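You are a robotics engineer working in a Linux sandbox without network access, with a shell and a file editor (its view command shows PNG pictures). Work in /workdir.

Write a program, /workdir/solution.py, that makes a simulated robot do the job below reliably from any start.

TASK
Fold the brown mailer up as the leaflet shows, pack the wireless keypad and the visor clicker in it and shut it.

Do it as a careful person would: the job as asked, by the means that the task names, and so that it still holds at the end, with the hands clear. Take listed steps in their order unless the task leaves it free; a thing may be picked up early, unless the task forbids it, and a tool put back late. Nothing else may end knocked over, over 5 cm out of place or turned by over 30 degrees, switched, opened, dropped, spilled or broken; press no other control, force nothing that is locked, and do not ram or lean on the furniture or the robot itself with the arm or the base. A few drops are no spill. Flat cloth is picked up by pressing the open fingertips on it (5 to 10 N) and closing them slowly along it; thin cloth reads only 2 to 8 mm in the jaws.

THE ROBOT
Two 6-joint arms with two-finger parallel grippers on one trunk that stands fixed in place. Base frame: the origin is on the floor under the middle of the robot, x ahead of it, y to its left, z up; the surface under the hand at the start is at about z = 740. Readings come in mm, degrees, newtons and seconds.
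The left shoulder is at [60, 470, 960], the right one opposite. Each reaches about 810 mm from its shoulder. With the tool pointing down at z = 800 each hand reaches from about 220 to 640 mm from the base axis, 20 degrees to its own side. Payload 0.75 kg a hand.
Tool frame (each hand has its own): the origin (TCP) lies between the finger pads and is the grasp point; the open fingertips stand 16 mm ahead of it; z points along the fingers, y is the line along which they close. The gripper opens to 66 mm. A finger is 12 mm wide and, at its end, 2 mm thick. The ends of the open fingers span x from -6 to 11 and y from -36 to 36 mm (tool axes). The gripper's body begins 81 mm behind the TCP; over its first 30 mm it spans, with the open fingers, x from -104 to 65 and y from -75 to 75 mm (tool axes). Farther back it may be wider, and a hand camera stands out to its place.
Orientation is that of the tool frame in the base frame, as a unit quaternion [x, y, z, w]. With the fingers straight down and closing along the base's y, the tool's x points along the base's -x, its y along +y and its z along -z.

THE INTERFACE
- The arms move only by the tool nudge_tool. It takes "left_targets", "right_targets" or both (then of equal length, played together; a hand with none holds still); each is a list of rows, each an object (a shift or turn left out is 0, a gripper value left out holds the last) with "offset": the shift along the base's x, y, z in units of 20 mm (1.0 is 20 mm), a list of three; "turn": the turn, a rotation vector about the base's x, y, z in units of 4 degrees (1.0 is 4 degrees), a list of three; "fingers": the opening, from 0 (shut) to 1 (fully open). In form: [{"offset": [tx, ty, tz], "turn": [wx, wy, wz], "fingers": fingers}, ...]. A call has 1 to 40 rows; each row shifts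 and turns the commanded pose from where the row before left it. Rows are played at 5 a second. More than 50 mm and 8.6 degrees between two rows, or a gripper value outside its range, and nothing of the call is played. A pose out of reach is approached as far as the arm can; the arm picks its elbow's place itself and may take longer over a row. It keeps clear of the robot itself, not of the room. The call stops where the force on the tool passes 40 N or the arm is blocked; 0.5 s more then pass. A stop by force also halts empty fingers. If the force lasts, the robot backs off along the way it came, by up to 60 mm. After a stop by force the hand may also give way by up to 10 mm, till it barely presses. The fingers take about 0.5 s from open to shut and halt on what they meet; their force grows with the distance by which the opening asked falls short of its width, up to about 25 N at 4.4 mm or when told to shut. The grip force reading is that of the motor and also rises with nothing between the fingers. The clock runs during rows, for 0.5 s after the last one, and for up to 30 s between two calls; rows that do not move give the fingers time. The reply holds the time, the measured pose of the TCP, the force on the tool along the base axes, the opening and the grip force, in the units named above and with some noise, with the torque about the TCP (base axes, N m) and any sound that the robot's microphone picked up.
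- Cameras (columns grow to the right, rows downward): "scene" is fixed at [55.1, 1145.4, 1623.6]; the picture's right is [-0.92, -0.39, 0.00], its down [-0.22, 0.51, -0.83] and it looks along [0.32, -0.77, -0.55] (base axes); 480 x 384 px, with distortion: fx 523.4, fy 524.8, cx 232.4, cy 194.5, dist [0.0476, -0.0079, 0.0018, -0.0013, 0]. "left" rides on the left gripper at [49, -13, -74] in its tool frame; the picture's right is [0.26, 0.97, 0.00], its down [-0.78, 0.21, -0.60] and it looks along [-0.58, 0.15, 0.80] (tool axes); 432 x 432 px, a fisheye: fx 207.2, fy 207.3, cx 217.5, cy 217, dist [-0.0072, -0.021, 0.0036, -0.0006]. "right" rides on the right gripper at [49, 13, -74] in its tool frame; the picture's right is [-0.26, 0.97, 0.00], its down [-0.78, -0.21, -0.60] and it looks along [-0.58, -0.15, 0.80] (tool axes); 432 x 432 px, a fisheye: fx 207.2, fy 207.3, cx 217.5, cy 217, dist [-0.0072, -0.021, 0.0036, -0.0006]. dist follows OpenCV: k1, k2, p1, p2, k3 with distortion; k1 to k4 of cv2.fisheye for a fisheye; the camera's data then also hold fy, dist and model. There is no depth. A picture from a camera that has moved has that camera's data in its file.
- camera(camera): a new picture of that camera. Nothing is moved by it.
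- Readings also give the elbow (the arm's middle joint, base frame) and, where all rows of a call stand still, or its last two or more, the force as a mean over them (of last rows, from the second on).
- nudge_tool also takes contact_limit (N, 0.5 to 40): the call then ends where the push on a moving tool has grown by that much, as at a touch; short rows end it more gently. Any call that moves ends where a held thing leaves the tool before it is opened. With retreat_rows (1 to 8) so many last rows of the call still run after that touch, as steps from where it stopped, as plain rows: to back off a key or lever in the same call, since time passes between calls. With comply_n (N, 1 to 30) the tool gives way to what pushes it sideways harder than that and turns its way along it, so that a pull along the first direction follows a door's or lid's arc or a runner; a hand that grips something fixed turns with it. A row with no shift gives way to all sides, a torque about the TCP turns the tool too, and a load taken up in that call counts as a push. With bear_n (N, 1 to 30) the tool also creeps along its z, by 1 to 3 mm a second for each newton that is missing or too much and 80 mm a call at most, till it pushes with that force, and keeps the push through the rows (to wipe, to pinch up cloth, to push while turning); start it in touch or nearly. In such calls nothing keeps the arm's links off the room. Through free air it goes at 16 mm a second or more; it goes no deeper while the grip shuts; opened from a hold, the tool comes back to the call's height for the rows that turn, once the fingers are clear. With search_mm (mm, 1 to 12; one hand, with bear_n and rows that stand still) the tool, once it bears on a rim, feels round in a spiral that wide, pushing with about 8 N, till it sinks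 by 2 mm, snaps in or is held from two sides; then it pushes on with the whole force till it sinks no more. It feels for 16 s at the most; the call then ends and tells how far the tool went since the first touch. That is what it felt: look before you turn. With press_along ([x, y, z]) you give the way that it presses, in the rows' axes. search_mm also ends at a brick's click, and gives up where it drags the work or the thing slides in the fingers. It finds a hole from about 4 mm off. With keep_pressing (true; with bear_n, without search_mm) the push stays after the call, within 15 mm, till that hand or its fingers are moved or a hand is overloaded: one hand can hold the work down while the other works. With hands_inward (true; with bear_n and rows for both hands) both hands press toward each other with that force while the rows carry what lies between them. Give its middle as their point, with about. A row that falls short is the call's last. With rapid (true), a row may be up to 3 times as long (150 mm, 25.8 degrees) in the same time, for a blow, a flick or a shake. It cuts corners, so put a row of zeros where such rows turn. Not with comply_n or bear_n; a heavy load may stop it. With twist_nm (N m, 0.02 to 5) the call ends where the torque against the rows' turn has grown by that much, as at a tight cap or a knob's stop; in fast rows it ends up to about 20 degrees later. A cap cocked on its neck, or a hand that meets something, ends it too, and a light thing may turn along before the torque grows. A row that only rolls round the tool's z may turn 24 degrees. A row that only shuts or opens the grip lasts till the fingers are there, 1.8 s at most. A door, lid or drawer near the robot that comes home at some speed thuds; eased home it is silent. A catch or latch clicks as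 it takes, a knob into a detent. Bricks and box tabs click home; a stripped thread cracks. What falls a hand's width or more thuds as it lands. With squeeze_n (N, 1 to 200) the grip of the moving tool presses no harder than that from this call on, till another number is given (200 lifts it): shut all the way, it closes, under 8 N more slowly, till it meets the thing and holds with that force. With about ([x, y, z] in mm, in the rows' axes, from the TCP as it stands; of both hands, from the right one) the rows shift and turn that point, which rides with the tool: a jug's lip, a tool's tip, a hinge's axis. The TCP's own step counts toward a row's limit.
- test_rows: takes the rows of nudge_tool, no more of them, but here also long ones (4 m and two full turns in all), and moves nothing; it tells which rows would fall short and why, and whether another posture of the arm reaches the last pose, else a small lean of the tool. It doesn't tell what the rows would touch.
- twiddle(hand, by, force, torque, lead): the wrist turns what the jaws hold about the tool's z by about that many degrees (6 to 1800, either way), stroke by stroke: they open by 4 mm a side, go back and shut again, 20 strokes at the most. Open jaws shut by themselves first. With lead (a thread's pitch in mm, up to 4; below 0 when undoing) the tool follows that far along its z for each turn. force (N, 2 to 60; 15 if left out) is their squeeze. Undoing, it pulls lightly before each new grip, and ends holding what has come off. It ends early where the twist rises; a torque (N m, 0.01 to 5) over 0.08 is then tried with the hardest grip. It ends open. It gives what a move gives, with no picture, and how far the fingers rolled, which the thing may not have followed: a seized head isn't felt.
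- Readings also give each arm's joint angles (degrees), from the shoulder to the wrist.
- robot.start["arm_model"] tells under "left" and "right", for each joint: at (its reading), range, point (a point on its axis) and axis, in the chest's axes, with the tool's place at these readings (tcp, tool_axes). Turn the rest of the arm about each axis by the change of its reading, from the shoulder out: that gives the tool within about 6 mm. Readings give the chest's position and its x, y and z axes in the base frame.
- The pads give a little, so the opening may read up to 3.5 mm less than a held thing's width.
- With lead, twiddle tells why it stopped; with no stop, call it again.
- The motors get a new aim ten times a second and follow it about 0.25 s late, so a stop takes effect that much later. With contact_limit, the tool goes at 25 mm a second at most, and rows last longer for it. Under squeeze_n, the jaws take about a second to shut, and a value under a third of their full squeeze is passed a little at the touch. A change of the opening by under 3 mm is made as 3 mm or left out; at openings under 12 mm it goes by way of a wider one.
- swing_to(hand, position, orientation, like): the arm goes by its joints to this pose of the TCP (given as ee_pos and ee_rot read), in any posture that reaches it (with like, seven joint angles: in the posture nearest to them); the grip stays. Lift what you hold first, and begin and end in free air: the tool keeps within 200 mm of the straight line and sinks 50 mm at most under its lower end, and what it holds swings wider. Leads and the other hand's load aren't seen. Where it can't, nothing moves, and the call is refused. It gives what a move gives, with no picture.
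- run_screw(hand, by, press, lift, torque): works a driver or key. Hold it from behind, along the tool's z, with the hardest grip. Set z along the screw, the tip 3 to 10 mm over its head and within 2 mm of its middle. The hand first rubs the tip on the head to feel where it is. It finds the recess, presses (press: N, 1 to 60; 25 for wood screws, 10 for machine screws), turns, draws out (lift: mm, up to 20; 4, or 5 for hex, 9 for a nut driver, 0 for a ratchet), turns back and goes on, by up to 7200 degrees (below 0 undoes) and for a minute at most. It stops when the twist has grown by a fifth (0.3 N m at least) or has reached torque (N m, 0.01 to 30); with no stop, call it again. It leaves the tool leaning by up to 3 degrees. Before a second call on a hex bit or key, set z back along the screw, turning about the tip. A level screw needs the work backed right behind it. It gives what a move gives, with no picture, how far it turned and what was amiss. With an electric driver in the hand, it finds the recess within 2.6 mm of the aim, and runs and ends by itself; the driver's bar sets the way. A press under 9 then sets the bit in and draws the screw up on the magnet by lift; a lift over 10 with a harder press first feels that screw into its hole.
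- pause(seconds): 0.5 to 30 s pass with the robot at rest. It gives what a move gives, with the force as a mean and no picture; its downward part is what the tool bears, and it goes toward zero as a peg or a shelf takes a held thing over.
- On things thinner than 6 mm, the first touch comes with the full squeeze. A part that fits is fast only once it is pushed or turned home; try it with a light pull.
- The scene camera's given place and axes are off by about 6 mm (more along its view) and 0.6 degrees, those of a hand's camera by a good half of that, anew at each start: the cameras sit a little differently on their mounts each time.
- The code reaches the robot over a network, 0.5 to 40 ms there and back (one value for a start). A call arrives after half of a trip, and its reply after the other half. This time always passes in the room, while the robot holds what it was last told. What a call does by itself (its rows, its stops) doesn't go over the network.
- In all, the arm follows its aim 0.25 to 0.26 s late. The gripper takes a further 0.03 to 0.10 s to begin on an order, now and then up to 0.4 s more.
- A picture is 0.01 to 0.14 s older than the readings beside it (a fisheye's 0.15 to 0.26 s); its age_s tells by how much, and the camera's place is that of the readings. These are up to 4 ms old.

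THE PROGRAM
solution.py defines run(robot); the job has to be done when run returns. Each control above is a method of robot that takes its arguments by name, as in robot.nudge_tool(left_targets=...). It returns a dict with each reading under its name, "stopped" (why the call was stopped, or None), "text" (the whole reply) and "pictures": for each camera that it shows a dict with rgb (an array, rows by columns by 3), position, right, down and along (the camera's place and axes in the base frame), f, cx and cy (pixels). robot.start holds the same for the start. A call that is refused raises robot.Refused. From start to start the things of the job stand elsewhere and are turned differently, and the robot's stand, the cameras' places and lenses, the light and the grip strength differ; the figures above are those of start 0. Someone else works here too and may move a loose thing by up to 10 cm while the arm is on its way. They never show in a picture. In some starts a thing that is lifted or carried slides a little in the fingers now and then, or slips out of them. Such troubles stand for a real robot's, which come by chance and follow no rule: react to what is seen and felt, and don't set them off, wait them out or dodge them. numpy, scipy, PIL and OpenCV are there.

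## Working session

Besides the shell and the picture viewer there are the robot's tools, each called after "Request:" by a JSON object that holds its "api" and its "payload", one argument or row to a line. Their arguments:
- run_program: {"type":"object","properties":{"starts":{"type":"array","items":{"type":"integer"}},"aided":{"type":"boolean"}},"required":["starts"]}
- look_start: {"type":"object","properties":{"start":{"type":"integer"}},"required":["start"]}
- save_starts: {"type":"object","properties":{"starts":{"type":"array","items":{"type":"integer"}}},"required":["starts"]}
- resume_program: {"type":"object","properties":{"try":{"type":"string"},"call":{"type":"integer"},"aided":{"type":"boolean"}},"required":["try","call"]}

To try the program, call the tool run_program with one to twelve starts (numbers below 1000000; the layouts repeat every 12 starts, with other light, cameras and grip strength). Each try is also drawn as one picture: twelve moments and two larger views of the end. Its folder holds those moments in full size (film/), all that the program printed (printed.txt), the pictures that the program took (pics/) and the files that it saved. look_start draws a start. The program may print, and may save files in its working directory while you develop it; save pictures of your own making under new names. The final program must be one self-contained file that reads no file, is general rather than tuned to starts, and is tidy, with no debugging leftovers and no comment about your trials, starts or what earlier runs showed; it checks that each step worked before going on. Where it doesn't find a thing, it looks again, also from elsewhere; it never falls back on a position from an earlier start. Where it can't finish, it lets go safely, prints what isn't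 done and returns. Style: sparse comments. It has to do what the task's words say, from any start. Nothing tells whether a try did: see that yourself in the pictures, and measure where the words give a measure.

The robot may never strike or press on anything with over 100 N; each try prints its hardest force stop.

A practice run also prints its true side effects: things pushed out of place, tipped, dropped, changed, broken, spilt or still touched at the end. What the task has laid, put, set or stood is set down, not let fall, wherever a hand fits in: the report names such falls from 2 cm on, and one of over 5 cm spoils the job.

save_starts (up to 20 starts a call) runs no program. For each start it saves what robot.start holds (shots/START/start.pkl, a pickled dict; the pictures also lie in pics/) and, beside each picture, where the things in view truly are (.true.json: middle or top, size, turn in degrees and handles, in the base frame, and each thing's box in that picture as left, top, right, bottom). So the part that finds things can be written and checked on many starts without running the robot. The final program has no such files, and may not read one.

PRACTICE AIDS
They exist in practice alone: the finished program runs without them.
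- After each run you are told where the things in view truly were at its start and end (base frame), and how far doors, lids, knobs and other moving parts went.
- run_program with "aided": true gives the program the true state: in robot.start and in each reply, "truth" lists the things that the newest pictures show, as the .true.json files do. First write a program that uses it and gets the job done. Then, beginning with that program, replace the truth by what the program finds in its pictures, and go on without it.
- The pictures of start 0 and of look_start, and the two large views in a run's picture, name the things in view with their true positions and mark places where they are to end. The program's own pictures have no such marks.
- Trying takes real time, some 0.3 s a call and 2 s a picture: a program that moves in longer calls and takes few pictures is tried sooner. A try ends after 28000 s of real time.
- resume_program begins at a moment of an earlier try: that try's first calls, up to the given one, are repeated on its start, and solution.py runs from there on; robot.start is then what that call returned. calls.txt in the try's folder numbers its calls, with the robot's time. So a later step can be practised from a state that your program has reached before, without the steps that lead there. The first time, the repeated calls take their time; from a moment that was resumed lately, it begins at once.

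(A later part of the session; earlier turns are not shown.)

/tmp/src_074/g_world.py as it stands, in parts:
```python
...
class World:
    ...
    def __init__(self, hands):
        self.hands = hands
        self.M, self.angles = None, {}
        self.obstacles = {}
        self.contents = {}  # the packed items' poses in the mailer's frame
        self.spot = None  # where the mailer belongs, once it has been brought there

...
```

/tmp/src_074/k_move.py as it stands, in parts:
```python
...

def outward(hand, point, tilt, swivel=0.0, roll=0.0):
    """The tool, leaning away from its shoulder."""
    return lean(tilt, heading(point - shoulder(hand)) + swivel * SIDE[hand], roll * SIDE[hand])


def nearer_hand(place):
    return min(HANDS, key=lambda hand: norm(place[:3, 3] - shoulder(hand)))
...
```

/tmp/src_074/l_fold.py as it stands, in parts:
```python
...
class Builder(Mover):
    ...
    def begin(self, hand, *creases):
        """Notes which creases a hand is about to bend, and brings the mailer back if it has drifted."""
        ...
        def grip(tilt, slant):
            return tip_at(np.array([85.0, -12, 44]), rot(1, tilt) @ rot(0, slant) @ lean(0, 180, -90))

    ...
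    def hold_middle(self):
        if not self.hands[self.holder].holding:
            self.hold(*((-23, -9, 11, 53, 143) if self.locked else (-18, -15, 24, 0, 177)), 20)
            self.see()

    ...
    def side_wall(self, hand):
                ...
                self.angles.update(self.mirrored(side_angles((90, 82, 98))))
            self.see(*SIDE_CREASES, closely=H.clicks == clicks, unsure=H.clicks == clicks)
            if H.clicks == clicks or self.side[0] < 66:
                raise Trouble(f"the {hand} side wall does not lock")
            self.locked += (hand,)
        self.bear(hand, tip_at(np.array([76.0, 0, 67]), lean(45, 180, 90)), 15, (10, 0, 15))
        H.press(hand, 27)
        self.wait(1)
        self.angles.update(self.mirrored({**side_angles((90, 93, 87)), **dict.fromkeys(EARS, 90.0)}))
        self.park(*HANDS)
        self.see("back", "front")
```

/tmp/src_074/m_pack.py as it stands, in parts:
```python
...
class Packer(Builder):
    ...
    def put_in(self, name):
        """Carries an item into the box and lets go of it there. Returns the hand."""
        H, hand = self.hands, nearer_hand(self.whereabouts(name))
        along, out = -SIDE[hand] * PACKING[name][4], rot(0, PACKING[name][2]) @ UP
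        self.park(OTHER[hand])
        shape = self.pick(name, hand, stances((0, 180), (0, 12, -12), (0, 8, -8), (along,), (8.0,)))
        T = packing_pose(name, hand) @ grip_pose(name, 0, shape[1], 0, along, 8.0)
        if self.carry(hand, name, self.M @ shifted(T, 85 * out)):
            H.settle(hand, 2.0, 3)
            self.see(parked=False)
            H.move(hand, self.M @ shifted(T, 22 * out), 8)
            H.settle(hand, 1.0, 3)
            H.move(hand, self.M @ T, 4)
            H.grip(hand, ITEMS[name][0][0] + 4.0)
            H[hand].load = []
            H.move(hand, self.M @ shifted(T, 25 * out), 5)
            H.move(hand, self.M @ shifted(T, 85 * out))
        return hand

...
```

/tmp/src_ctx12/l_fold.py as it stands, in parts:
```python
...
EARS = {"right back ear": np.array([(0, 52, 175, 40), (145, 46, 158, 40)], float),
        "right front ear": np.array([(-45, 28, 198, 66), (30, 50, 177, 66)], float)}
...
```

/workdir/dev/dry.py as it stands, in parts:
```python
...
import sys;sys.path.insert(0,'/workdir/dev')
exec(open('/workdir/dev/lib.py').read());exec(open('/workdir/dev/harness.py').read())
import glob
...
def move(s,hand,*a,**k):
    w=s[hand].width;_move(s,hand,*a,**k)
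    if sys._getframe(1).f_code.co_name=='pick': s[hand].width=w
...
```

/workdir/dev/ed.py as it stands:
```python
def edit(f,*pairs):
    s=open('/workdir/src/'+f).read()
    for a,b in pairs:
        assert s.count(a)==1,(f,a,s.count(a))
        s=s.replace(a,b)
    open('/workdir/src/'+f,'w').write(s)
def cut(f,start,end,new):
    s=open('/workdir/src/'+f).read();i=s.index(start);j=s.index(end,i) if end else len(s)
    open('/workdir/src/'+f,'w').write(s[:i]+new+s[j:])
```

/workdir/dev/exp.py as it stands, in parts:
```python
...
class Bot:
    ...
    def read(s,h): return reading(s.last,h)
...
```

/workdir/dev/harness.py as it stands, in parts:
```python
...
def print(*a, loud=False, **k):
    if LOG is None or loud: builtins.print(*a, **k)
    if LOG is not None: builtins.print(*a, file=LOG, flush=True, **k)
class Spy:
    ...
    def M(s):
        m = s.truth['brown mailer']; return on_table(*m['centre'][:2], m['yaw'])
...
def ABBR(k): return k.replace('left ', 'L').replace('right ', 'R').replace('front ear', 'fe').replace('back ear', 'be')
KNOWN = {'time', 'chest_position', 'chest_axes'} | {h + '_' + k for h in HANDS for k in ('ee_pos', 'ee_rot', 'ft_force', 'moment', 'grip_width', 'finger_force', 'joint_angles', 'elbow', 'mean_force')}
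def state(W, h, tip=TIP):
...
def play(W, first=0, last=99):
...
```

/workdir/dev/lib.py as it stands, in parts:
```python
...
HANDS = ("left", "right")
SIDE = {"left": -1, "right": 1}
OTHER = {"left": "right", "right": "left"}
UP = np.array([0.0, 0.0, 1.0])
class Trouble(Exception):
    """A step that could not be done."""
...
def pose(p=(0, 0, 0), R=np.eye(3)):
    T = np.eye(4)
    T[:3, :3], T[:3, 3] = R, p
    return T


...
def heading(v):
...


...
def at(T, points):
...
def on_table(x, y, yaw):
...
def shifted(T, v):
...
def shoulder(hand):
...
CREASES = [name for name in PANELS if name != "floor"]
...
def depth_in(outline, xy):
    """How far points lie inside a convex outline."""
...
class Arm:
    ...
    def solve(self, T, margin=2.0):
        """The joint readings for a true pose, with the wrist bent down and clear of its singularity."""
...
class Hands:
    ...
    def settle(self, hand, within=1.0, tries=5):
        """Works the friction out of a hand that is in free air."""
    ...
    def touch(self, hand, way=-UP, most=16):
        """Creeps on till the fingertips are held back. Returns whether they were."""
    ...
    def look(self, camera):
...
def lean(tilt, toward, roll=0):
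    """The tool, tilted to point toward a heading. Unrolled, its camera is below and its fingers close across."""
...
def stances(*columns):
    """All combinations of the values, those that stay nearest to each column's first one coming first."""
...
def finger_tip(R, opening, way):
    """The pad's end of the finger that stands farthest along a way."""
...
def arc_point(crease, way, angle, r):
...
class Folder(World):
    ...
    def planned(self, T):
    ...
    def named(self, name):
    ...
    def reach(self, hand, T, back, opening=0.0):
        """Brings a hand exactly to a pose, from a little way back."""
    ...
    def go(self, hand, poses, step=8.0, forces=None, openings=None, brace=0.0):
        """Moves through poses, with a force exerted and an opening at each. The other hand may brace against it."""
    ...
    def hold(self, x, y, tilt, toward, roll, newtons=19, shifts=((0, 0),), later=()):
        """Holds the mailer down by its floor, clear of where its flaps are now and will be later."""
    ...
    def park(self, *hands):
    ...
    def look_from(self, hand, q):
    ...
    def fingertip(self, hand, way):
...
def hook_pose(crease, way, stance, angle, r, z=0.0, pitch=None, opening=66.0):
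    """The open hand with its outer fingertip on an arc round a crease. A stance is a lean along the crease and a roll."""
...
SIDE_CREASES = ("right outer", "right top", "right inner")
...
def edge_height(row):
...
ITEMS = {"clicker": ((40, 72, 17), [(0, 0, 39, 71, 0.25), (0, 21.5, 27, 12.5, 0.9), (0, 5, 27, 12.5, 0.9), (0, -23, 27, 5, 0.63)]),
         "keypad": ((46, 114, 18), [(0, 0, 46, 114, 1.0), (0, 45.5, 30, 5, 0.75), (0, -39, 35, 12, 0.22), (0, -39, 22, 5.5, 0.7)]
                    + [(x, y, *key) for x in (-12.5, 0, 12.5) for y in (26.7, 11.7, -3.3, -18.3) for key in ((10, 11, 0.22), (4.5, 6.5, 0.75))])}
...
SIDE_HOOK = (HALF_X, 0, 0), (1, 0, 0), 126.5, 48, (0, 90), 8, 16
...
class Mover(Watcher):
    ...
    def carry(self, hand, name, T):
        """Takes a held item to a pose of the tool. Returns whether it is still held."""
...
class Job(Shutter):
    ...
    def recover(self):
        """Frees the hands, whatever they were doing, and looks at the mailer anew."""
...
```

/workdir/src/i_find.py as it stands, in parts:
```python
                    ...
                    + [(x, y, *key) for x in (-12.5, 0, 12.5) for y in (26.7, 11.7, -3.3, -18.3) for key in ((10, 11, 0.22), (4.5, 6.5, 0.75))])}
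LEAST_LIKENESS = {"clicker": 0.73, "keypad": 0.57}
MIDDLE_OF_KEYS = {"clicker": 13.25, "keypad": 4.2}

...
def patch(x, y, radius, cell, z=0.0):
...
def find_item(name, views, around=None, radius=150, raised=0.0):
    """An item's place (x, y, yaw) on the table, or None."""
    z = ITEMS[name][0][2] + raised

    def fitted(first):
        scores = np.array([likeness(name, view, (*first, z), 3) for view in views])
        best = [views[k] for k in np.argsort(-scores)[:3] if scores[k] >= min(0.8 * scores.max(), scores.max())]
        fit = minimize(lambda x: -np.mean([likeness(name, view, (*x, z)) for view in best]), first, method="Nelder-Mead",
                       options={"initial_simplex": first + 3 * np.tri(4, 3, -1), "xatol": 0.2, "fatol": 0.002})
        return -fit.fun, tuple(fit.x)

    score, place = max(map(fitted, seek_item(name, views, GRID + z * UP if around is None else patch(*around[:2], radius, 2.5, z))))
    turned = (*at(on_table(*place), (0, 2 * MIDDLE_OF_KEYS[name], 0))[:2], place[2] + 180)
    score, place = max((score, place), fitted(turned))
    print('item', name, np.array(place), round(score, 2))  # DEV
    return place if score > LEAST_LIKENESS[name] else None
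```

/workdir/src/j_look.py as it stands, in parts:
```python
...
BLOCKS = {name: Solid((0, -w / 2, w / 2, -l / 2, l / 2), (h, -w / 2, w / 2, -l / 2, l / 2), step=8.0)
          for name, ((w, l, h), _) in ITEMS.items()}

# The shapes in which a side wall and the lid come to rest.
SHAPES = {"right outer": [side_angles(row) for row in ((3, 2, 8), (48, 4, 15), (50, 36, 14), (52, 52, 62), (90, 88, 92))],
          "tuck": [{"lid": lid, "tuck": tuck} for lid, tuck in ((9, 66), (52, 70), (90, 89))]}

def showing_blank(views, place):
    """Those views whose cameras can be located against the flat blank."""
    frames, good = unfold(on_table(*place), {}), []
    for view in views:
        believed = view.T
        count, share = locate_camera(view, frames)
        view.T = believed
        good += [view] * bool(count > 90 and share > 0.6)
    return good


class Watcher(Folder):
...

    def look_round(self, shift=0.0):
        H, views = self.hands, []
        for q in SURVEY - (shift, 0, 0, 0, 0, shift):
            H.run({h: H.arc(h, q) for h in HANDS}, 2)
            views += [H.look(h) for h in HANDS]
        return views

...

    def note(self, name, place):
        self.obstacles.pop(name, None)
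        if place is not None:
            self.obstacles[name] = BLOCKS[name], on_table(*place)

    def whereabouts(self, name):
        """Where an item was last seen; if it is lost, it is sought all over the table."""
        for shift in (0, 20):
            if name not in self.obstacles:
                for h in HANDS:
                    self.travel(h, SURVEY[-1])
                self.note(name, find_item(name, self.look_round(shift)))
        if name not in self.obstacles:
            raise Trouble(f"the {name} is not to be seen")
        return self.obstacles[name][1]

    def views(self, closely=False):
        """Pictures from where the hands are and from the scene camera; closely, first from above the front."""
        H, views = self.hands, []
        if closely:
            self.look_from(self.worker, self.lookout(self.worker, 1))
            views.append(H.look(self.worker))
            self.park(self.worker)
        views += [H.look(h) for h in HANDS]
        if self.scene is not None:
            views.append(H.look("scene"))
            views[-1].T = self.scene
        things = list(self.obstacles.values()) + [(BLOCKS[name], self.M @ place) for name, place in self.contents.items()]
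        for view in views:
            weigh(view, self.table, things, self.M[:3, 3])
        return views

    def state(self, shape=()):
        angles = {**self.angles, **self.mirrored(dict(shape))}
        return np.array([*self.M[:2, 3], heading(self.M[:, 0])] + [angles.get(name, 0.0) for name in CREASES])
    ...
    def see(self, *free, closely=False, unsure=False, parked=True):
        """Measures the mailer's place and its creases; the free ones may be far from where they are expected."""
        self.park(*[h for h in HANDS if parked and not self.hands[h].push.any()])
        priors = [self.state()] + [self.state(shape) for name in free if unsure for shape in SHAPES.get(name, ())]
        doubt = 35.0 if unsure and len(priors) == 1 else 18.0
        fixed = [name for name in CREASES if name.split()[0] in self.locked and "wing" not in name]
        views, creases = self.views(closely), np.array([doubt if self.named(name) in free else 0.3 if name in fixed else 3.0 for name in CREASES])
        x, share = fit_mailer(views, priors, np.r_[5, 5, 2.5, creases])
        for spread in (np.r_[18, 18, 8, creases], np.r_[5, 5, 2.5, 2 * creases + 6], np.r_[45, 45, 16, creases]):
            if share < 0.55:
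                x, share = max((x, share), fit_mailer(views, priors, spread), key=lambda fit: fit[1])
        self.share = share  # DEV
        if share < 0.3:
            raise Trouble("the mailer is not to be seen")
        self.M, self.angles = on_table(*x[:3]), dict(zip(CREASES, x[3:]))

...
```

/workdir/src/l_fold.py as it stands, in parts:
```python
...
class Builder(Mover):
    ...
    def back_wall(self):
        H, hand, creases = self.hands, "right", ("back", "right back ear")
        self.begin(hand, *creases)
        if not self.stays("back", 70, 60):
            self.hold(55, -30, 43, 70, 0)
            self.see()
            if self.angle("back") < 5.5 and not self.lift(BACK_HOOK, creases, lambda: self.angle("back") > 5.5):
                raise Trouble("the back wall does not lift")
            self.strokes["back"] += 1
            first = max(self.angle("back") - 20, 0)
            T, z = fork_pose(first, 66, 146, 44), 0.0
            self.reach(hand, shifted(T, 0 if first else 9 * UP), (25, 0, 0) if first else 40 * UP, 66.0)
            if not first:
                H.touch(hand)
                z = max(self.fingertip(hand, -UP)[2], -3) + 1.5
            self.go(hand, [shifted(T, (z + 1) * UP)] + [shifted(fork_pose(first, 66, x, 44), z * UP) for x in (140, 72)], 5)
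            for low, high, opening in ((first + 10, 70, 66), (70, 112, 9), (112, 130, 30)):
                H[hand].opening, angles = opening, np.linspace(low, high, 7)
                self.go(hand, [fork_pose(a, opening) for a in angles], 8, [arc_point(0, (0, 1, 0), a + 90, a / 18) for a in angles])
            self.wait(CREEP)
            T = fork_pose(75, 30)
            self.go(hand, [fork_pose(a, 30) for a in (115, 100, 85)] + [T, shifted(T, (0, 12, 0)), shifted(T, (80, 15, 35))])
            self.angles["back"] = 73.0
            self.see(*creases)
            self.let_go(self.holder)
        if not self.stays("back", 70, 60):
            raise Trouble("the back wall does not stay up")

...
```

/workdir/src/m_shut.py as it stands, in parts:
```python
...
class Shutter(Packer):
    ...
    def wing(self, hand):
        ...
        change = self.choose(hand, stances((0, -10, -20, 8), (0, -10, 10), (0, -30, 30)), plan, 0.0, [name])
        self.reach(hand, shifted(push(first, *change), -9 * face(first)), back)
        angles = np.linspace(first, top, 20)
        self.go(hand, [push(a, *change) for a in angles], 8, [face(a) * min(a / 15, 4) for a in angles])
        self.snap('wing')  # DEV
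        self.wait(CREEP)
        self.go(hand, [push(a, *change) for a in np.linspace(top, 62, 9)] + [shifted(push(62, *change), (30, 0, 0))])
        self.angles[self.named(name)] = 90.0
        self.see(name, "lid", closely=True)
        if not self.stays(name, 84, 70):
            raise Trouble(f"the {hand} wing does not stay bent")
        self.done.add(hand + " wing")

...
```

```bash
cd /workdir; cat > /tmp/ed1.py <<'E'
exec(open('dev/ed.py').read())
edit('i_find.py',
 ('LEAST_LIKENESS = {"clicker": 0.73, "keypad": 0.57}\n', 'LEAST_LIKENESS = 0.73\n'),
 ('score > LEAST_LIKENESS[name]', 'score > LEAST_LIKENESS'))
edit('g_world.py',
 ('        self.obstacles = {}\n', '        self.obstacles = {}\n        self.last_seen = {}\n'))
cut('j_look.py', '    def note(self, name, place):', '    def views(self, closely=False):', '''    def note(self, name, place):
        self.obstacles.pop(name, None)
        if place is not None:
            self.obstacles[name] = BLOCKS[name], on_table(*place)
            self.last_seen[name] = on_table(*place)[:3, 3]

    def look_at(self, point):
        """A picture of a point of the table from well above it, or None."""
        for hand in sorted(HANDS, key=lambda h: norm(point - shoulder(h))):
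            clearance = self.clearance(hand)
            for far, tilt, swivel in stances((185, 230, 290), (15, 30, 45, 0, 58), (0, 25, -25)):
                q = self.hands[hand].solve(pose(point, outward(hand, point, tilt, swivel)) @ pose((0, 0, -far)), 4)
                if q is not None and clearance(q) > 24:
                    self.park(OTHER[hand])
                    self.look_from(hand, q)
                    return self.hands.look(hand)
        return None

    def whereabouts(self, name):
        """Where an item lies; if it is lost, it is sought ever farther from where it was last seen."""
        if name not in self.obstacles:
            last = self.last_seen.get(name, self.M[:3, 3])
            points = patch(*last[:2], 840, 140).reshape(-1, 3)
            points = points[(depth_in(self.table, points[:, :2]) > -50) & (norm(points[:, :2], axis=1) < 850)]
            for point in sorted(points, key=lambda point: norm(point - last))[:32]:
                view = self.look_at(point)
                self.note(name, view and find_item(name, [view], point, 130))
                if name in self.obstacles:
                    break
            else:
                raise Trouble(f"the {name} is not to be seen")
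        return self.obstacles[name][1]

''')
edit('j_look.py',
 ('SHAPES = {"right outer":', 'SHAPES = {"right wing": [{"right wing": 0}, {"right wing": 88}],\n          "right outer":'),
 ('# The shapes in which a side wall and the lid come to rest.', '# The shapes in which a wing, a side wall and the lid come to rest.'),
 ('fixed = [name for name in CREASES if name.split()[0] in self.locked and "wing" not in name]',
  'fixed = [name for name in CREASES if name.split()[0] in self.locked and "wing" not in name] + ["back", "front"] * (len(self.locked) == 2)'),
 ('''        views, creases = self.views(closely), np.array([doubt if self.named(name) in free else 0.3 if name in fixed else 3.0 for name in CREASES])
''','''        views, creases = self.views(closely), np.array([0.3 if name in fixed else doubt if self.named(name) in free else 3.0 for name in CREASES])
'''),
 ('''    def look_round(self, shift=0.0):''','''    def look_round(self, shift):'''))
edit('k_move.py', ('''def outward(hand, point, tilt, swivel=0.0, roll=0.0):
    """The tool, leaning away from its shoulder."""
    return lean(tilt, heading(point - shoulder(hand)) + swivel * SIDE[hand], roll * SIDE[hand])


''',''))
edit('j_look.py', ('''def showing_blank(views, place):''','''def outward(hand, point, tilt, swivel=0.0, roll=0.0):
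    """The tool, leaning away from its shoulder."""
    return lean(tilt, heading(point - shoulder(hand)) + swivel * SIDE[hand], roll * SIDE[hand])


def showing_blank(views, place):'''))
edit('m_shut.py', ('self.see(name, "lid", closely=True)', 'self.see(name, "lid", closely=True, unsure=True)'))
edit('l_fold.py', ('self.hold(55, -30, 43, 70, 0)', 'self.hold(55, -30, 43, 89, 38)'))
E
python3 /tmp/ed1.py; grep -n "front=\|back=" runs/074_start9[678]/log.txt | grep "side_wall" | cut -c1-200; cat dev/ed.py
```

```text
runs/074_start96/log.txt:71:[660] side_wall: back=88 front=88 lid=0 Rinner=99 | saw Router=92 Rtop=75 Rinner=114 0.66 OFF Rinner=114/99 
runs/074_start96/log.txt:72:[688] side_wall: box=387,-24,-90 Rinner=85 Rtop=95 | saw back=88 front=87 0.72  
runs/074_start96/log.txt:87:[851] side_wall: back=89 Linner=99 | saw Louter=91 Ltop=67 Linner=120 0.75 OFF Ltop=67/80 Linner=120/99 
runs/074_start96/log.txt:88:[877] side_wall: back=90 front=90 Linner=86 Ltop=94 | saw back=87 front=89 0.68 OFF lid=5/-0 
runs/074_start97/log.txt:78:[688] side_wall: back=87 front=88 lid=0 Rinner=99 | saw Router=91 Rtop=73 Rinner=116 0.64 OFF Rinner=116/99 
runs/074_start97/log.txt:79:[714] side_wall: box=388,-45,-93 back=88 Rinner=85 Rtop=95 | saw back=87 front=83 0.67  
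runs/074_start97/log.txt:95:[879] side_wall: box=388,-52,-93 back=89 Linner=99 | saw Louter=74 Ltop=86 Linner=102 0.61 OFF Louter=74/90 
runs/074_start97/log.txt:96:[905] side_wall: box=389,-52,-92 Linner=85 Ltop=95 | saw back=87 front=84 0.63 OFF front=84/89 
runs/074_start98/log.txt:76:[662] side_wall: box=404,-33,-91 back=87 front=88 lid=0 Rinner=100 | saw Router=89 Rtop=73 Rinner=116 0.67 OFF Rinner=116/100 
runs/074_start98/log.txt:77:[692] side_wall: box=404,-34,-91 back=88 Rinner=85 Rtop=95 | saw back=86 front=89 0.67  
runs/074_start98/log.txt:94:[861] side_wall: box=404,-39,-91 back=89 Linner=99 | saw Louter=90 Ltop=82 Linner=106 0.66  
runs/074_start98/log.txt:95:[888] side_wall: front=90 Linner=86 Ltop=94 | saw back=87 front=90 0.62  

def edit(f,*pairs):
    s=open('/workdir/src/'+f).read()
    for a,b in pairs:
        assert s.count(a)==1,(f,a,s.count(a))
        s=s.replace(a,b)
    open('/workdir/src/'+f,'w').write(s)
def cut(f,start,end,new):
    s=open('/workdir/src/'+f).read();i=s.index(start);j=s.index(end,i) if end else len(s)
    open('/workdir/src/'+f,'w').write(s[:i]+new+s[j:])
```

```bash
cd /workdir; cat > /tmp/ed1.py <<'E'
exec(open('dev/ed.py').read())
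edit('j_look.py', ('["back", "front"] * (len(self.locked) == 2)', '["back", "front"] * bool(self.locked)'))
edit('l_fold.py', ('''**dict.fromkeys(EARS, 90.0)}))
        self.park(*HANDS)
        self.see("back", "front")''','''**dict.fromkeys(EARS, 90.0), "back": 88.5, "front": 88.5}))
        self.park(*HANDS)
        self.see()'''))
edit('m_pack.py', ('''        if self.carry(hand, name, self.M @ shifted(T, 85 * out)):
            H.settle(hand, 2.0, 3)
            self.see(parked=False)
            H.move(hand, self.M @ shifted(T, 22 * out), 8)
            H.settle(hand, 1.0, 3)
            H.move(hand, self.M @ T, 4)
            H.grip(hand, ITEMS[name][0][0] + 4.0)
            H[hand].load = []
            H.move(hand, self.M @ shifted(T, 25 * out), 5)
            H.move(hand, self.M @ shifted(T, 85 * out))
''','''        if not self.carry(hand, name, self.M @ shifted(T, 85 * out)):
            raise Trouble(f"the {name} has slipped out of the fingers")
        H.settle(hand, 2.0, 3)
        self.see(parked=False)
        H.move(hand, self.M @ shifted(T, 22 * out), 8)
        H.settle(hand, 1.0, 3)
        H.move(hand, self.M @ T, 4)
        H.grip(hand, ITEMS[name][0][0] + 4.0)
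        H[hand].load = []
        H.move(hand, self.M @ shifted(T, 25 * out), 5)
        H.move(hand, self.M @ shifted(T, 85 * out))
'''))
s=open('dev/harness.py').read()
s=s.replace("KNOWN = {'time', 'chest_position', 'chest_axes'}","KNOWN = {'time', 'chest_position', 'chest_axes', 'head_pan,_tilt'}")
open('dev/harness.py','w').write(s)
E
python3 /tmp/ed1.py
cat > dev/e17.py <<'E'
def jaw_hook(W, squeeze, drift, pace, push=8, top=5, wide=56, carry=None, old=False):
    H, hand, R = W.hands, W.worker, W.hands.robot
    crease, way, length, _, stance, *_ = SIDE_HOOK
    way = np.asarray(way, float); carry = 2 * squeeze if carry is None else carry
    def P(a, r, z, o): return hook_pose(crease, way, stance, a, r, z, opening=o)
    W.reach(hand, P(0, length + 4, 7, wide), 8 * UP, wide)
    down = (6 if old else 4) * UP * H.touch(hand, most=14)
    z = max(W.fingertip(hand, way)[2], -4)
    W.go(hand, [P(0, r, z, wide) for r in (length + 1, length - (2 if old else 1))], 2, [-down - 3 * way, -down - push * way], brace=0.4)
    w0 = H[hand].width
    w1 = w0 if old else H.grip(hand, 0.0, squeeze_n=squeeze)
    def tip():
        T = W.planned(H[hand].T); return at(T, finger_tip(T[:3, :3], H[hand].width, way)) - crease
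    r = tip() @ way
    angles = np.r_[np.degrees(np.array([0, 1.5, 3]) / length), np.linspace(350 / length, top, 2)]
    opens = w1 - 2 * drift * np.linspace(0, 1, len(angles))
    W.go(hand, [P(a, r, z, o) for a, o in zip(angles, opens)], pace, [arc_point(0, way, a, -(np.interp(a, (0, 8), (14, 8)) if old else carry)) for a in angles], brace=0.5)
    w2 = H[hand].width; p = tip()
    H.look('scene'); A = R.angles(); side = [A[W.named(n)] for n in SIDE_CREASES]
    print(f'HK {hand} sq {squeeze} drift {drift} pace {pace} push {push} old {int(old)}: z {z:.1f} in {r - length:.1f} w {w0} {w1} {w2} up {p[2] - z:.1f} edge {edge_height(side):.1f}', *[round(a) for a in side])
    H.grip(hand, 66.0, squeeze_n=200)
    W.go(hand, [P(top, length + 9, z, 66)])
def run(robot):
    R,H,W=begin(robot)
    if not play(W,0,1): return
    V=[dict(squeeze=0,drift=0,pace=16,push=15,old=True),dict(squeeze=3,drift=0,pace=6),dict(squeeze=3,drift=-3,pace=6),dict(squeeze=5,drift=0,pace=6),dict(squeeze=5,drift=-3,pace=6),
       dict(squeeze=5,drift=0,pace=1),dict(squeeze=8,drift=0,pace=6),dict(squeeze=8,drift=-3,pace=6,push=12),dict(squeeze=0,drift=0,pace=16,push=15,old=True)]
    for hand in ('right','left'):
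        W.park(*HANDS); W.begin(hand)
        for k,v in enumerate(V):
            try:
                W.hold_middle(); jaw_hook(W, **v)
                if k%2: W.see(*SIDE_CREASES, parked=False)
            except Trouble as e: print('TROUBLE',e); W.recover()
E
python3 dev/mk.py dev/e17.py; timeout 200 python3 dev/dry.py 74 96,103 | cut -c1-150 | grep -v "choose\|hook"; python3 dev/mk.py dev/e17.py
```

```text
===== 96
spot [386. -22.] -91.0
aside keypad (542, -344, 0) (0, 0, 0)
slide [-125.    0.    3.] [ 70. -10.   3.] (0, 0)
  slid [array([-0.,  0., -0.]), array([-0., -0., -0.])]
-- 1 bring the mailer within reach ok=True t=65 calls=41 pics=21 cpu=6.2
-- 2 raise the back wall ok=True t=133 calls=67 pics=27 cpu=0.7
-- 3 raise the front wall ok=True t=221 calls=98 pics=35 cpu=1.0
-- 4 turn the left ears in ok=True t=286 calls=123 pics=41 cpu=0.7
-- 5 turn the right ears in ok=True t=359 calls=152 pics=47 cpu=0.8
-- 6 roll the right side wall in ok=True t=527 calls=220 pics=59 cpu=1.6
-- 7 roll the left side wall in ok=True t=748 calls=314 pics=75 cpu=2.7
-- 8 bring the box near ok=True t=778 calls=327 pics=77 cpu=0.3
  packed clicker -30.0 8.0
  packed clicker -30.000000000000004 -25.0
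-- 9 pack the clicker ok=True t=824 calls=354 pics=86 cpu=0.5
  packed keypad 6.000000000000001 20.0
  packed keypad 6.000000000000001 27.0
-- 10 pack the keypad ok=True t=882 calls=383 pics=95 cpu=1.4
-- 11 fold the left wing ok=True t=938 calls=402 pics=100 cpu=0.9
  tuck grip 0.0
-- 12 fold the tuck ok=True t=999 calls=426 pics=104 cpu=0.8
-- 13 fold the right wing ok=True t=1033 calls=438 pics=107 cpu=0.5
-- 14 shut the lid ok=True t=1132 calls=494 pics=114 cpu=7.2
===== 103
spot [386. -22.] -91.0
aside clicker (434, 256, 60) (180, 0, 0)
aside keypad (542, -308, 150) (0, 0, 0)
slide [-70. -10.   3.] [125.   0.   3.] (0, 1)
  slid [array([-0.,  0., -0.]), array([-0., -0., -0.])]
-- 1 bring the mailer within reach ok=True t=93 calls=58 pics=22 cpu=12.9
-- 2 raise the back wall ok=True t=161 calls=84 pics=28 cpu=0.8
-- 3 raise the front wall ok=True t=249 calls=115 pics=36 cpu=1.1
-- 4 turn the left ears in ok=True t=314 calls=140 pics=42 cpu=0.8
-- 5 turn the right ears in ok=True t=387 calls=169 pics=48 cpu=0.9
-- 6 roll the right side wall in ok=True t=554 calls=237 pics=60 cpu=1.7
-- 7 roll the left side wall in ok=True t=775 calls=331 pics=76 cpu=3.0
-- 8 bring the box near ok=True t=805 calls=344 pics=78 cpu=0.3
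  packed clicker -30.0 8.0
  packed clicker -30.000000000000004 -25.0
-- 9 pack the clicker ok=True t=867 calls=373 pics=87 cpu=1.1
  packed keypad 6.000000000000001 20.0
  packed keypad 6.000000000000001 27.0
-- 10 pack the keypad ok=True t=931 calls=402 pics=96 cpu=1.0
-- 11 fold the left wing ok=True t=987 calls=421 pics=101 cpu=1.0
  tuck grip 0.0
-- 12 fold the tuck ok=True t=1048 calls=445 pics=105 cpu=0.9
-- 13 fold the right wing ok=True t=1082 calls=457 pics=108 cpu=0.5
-- 14 shut the lid ok=True t=1180 calls=513 pics=115 cpu=7.6
```

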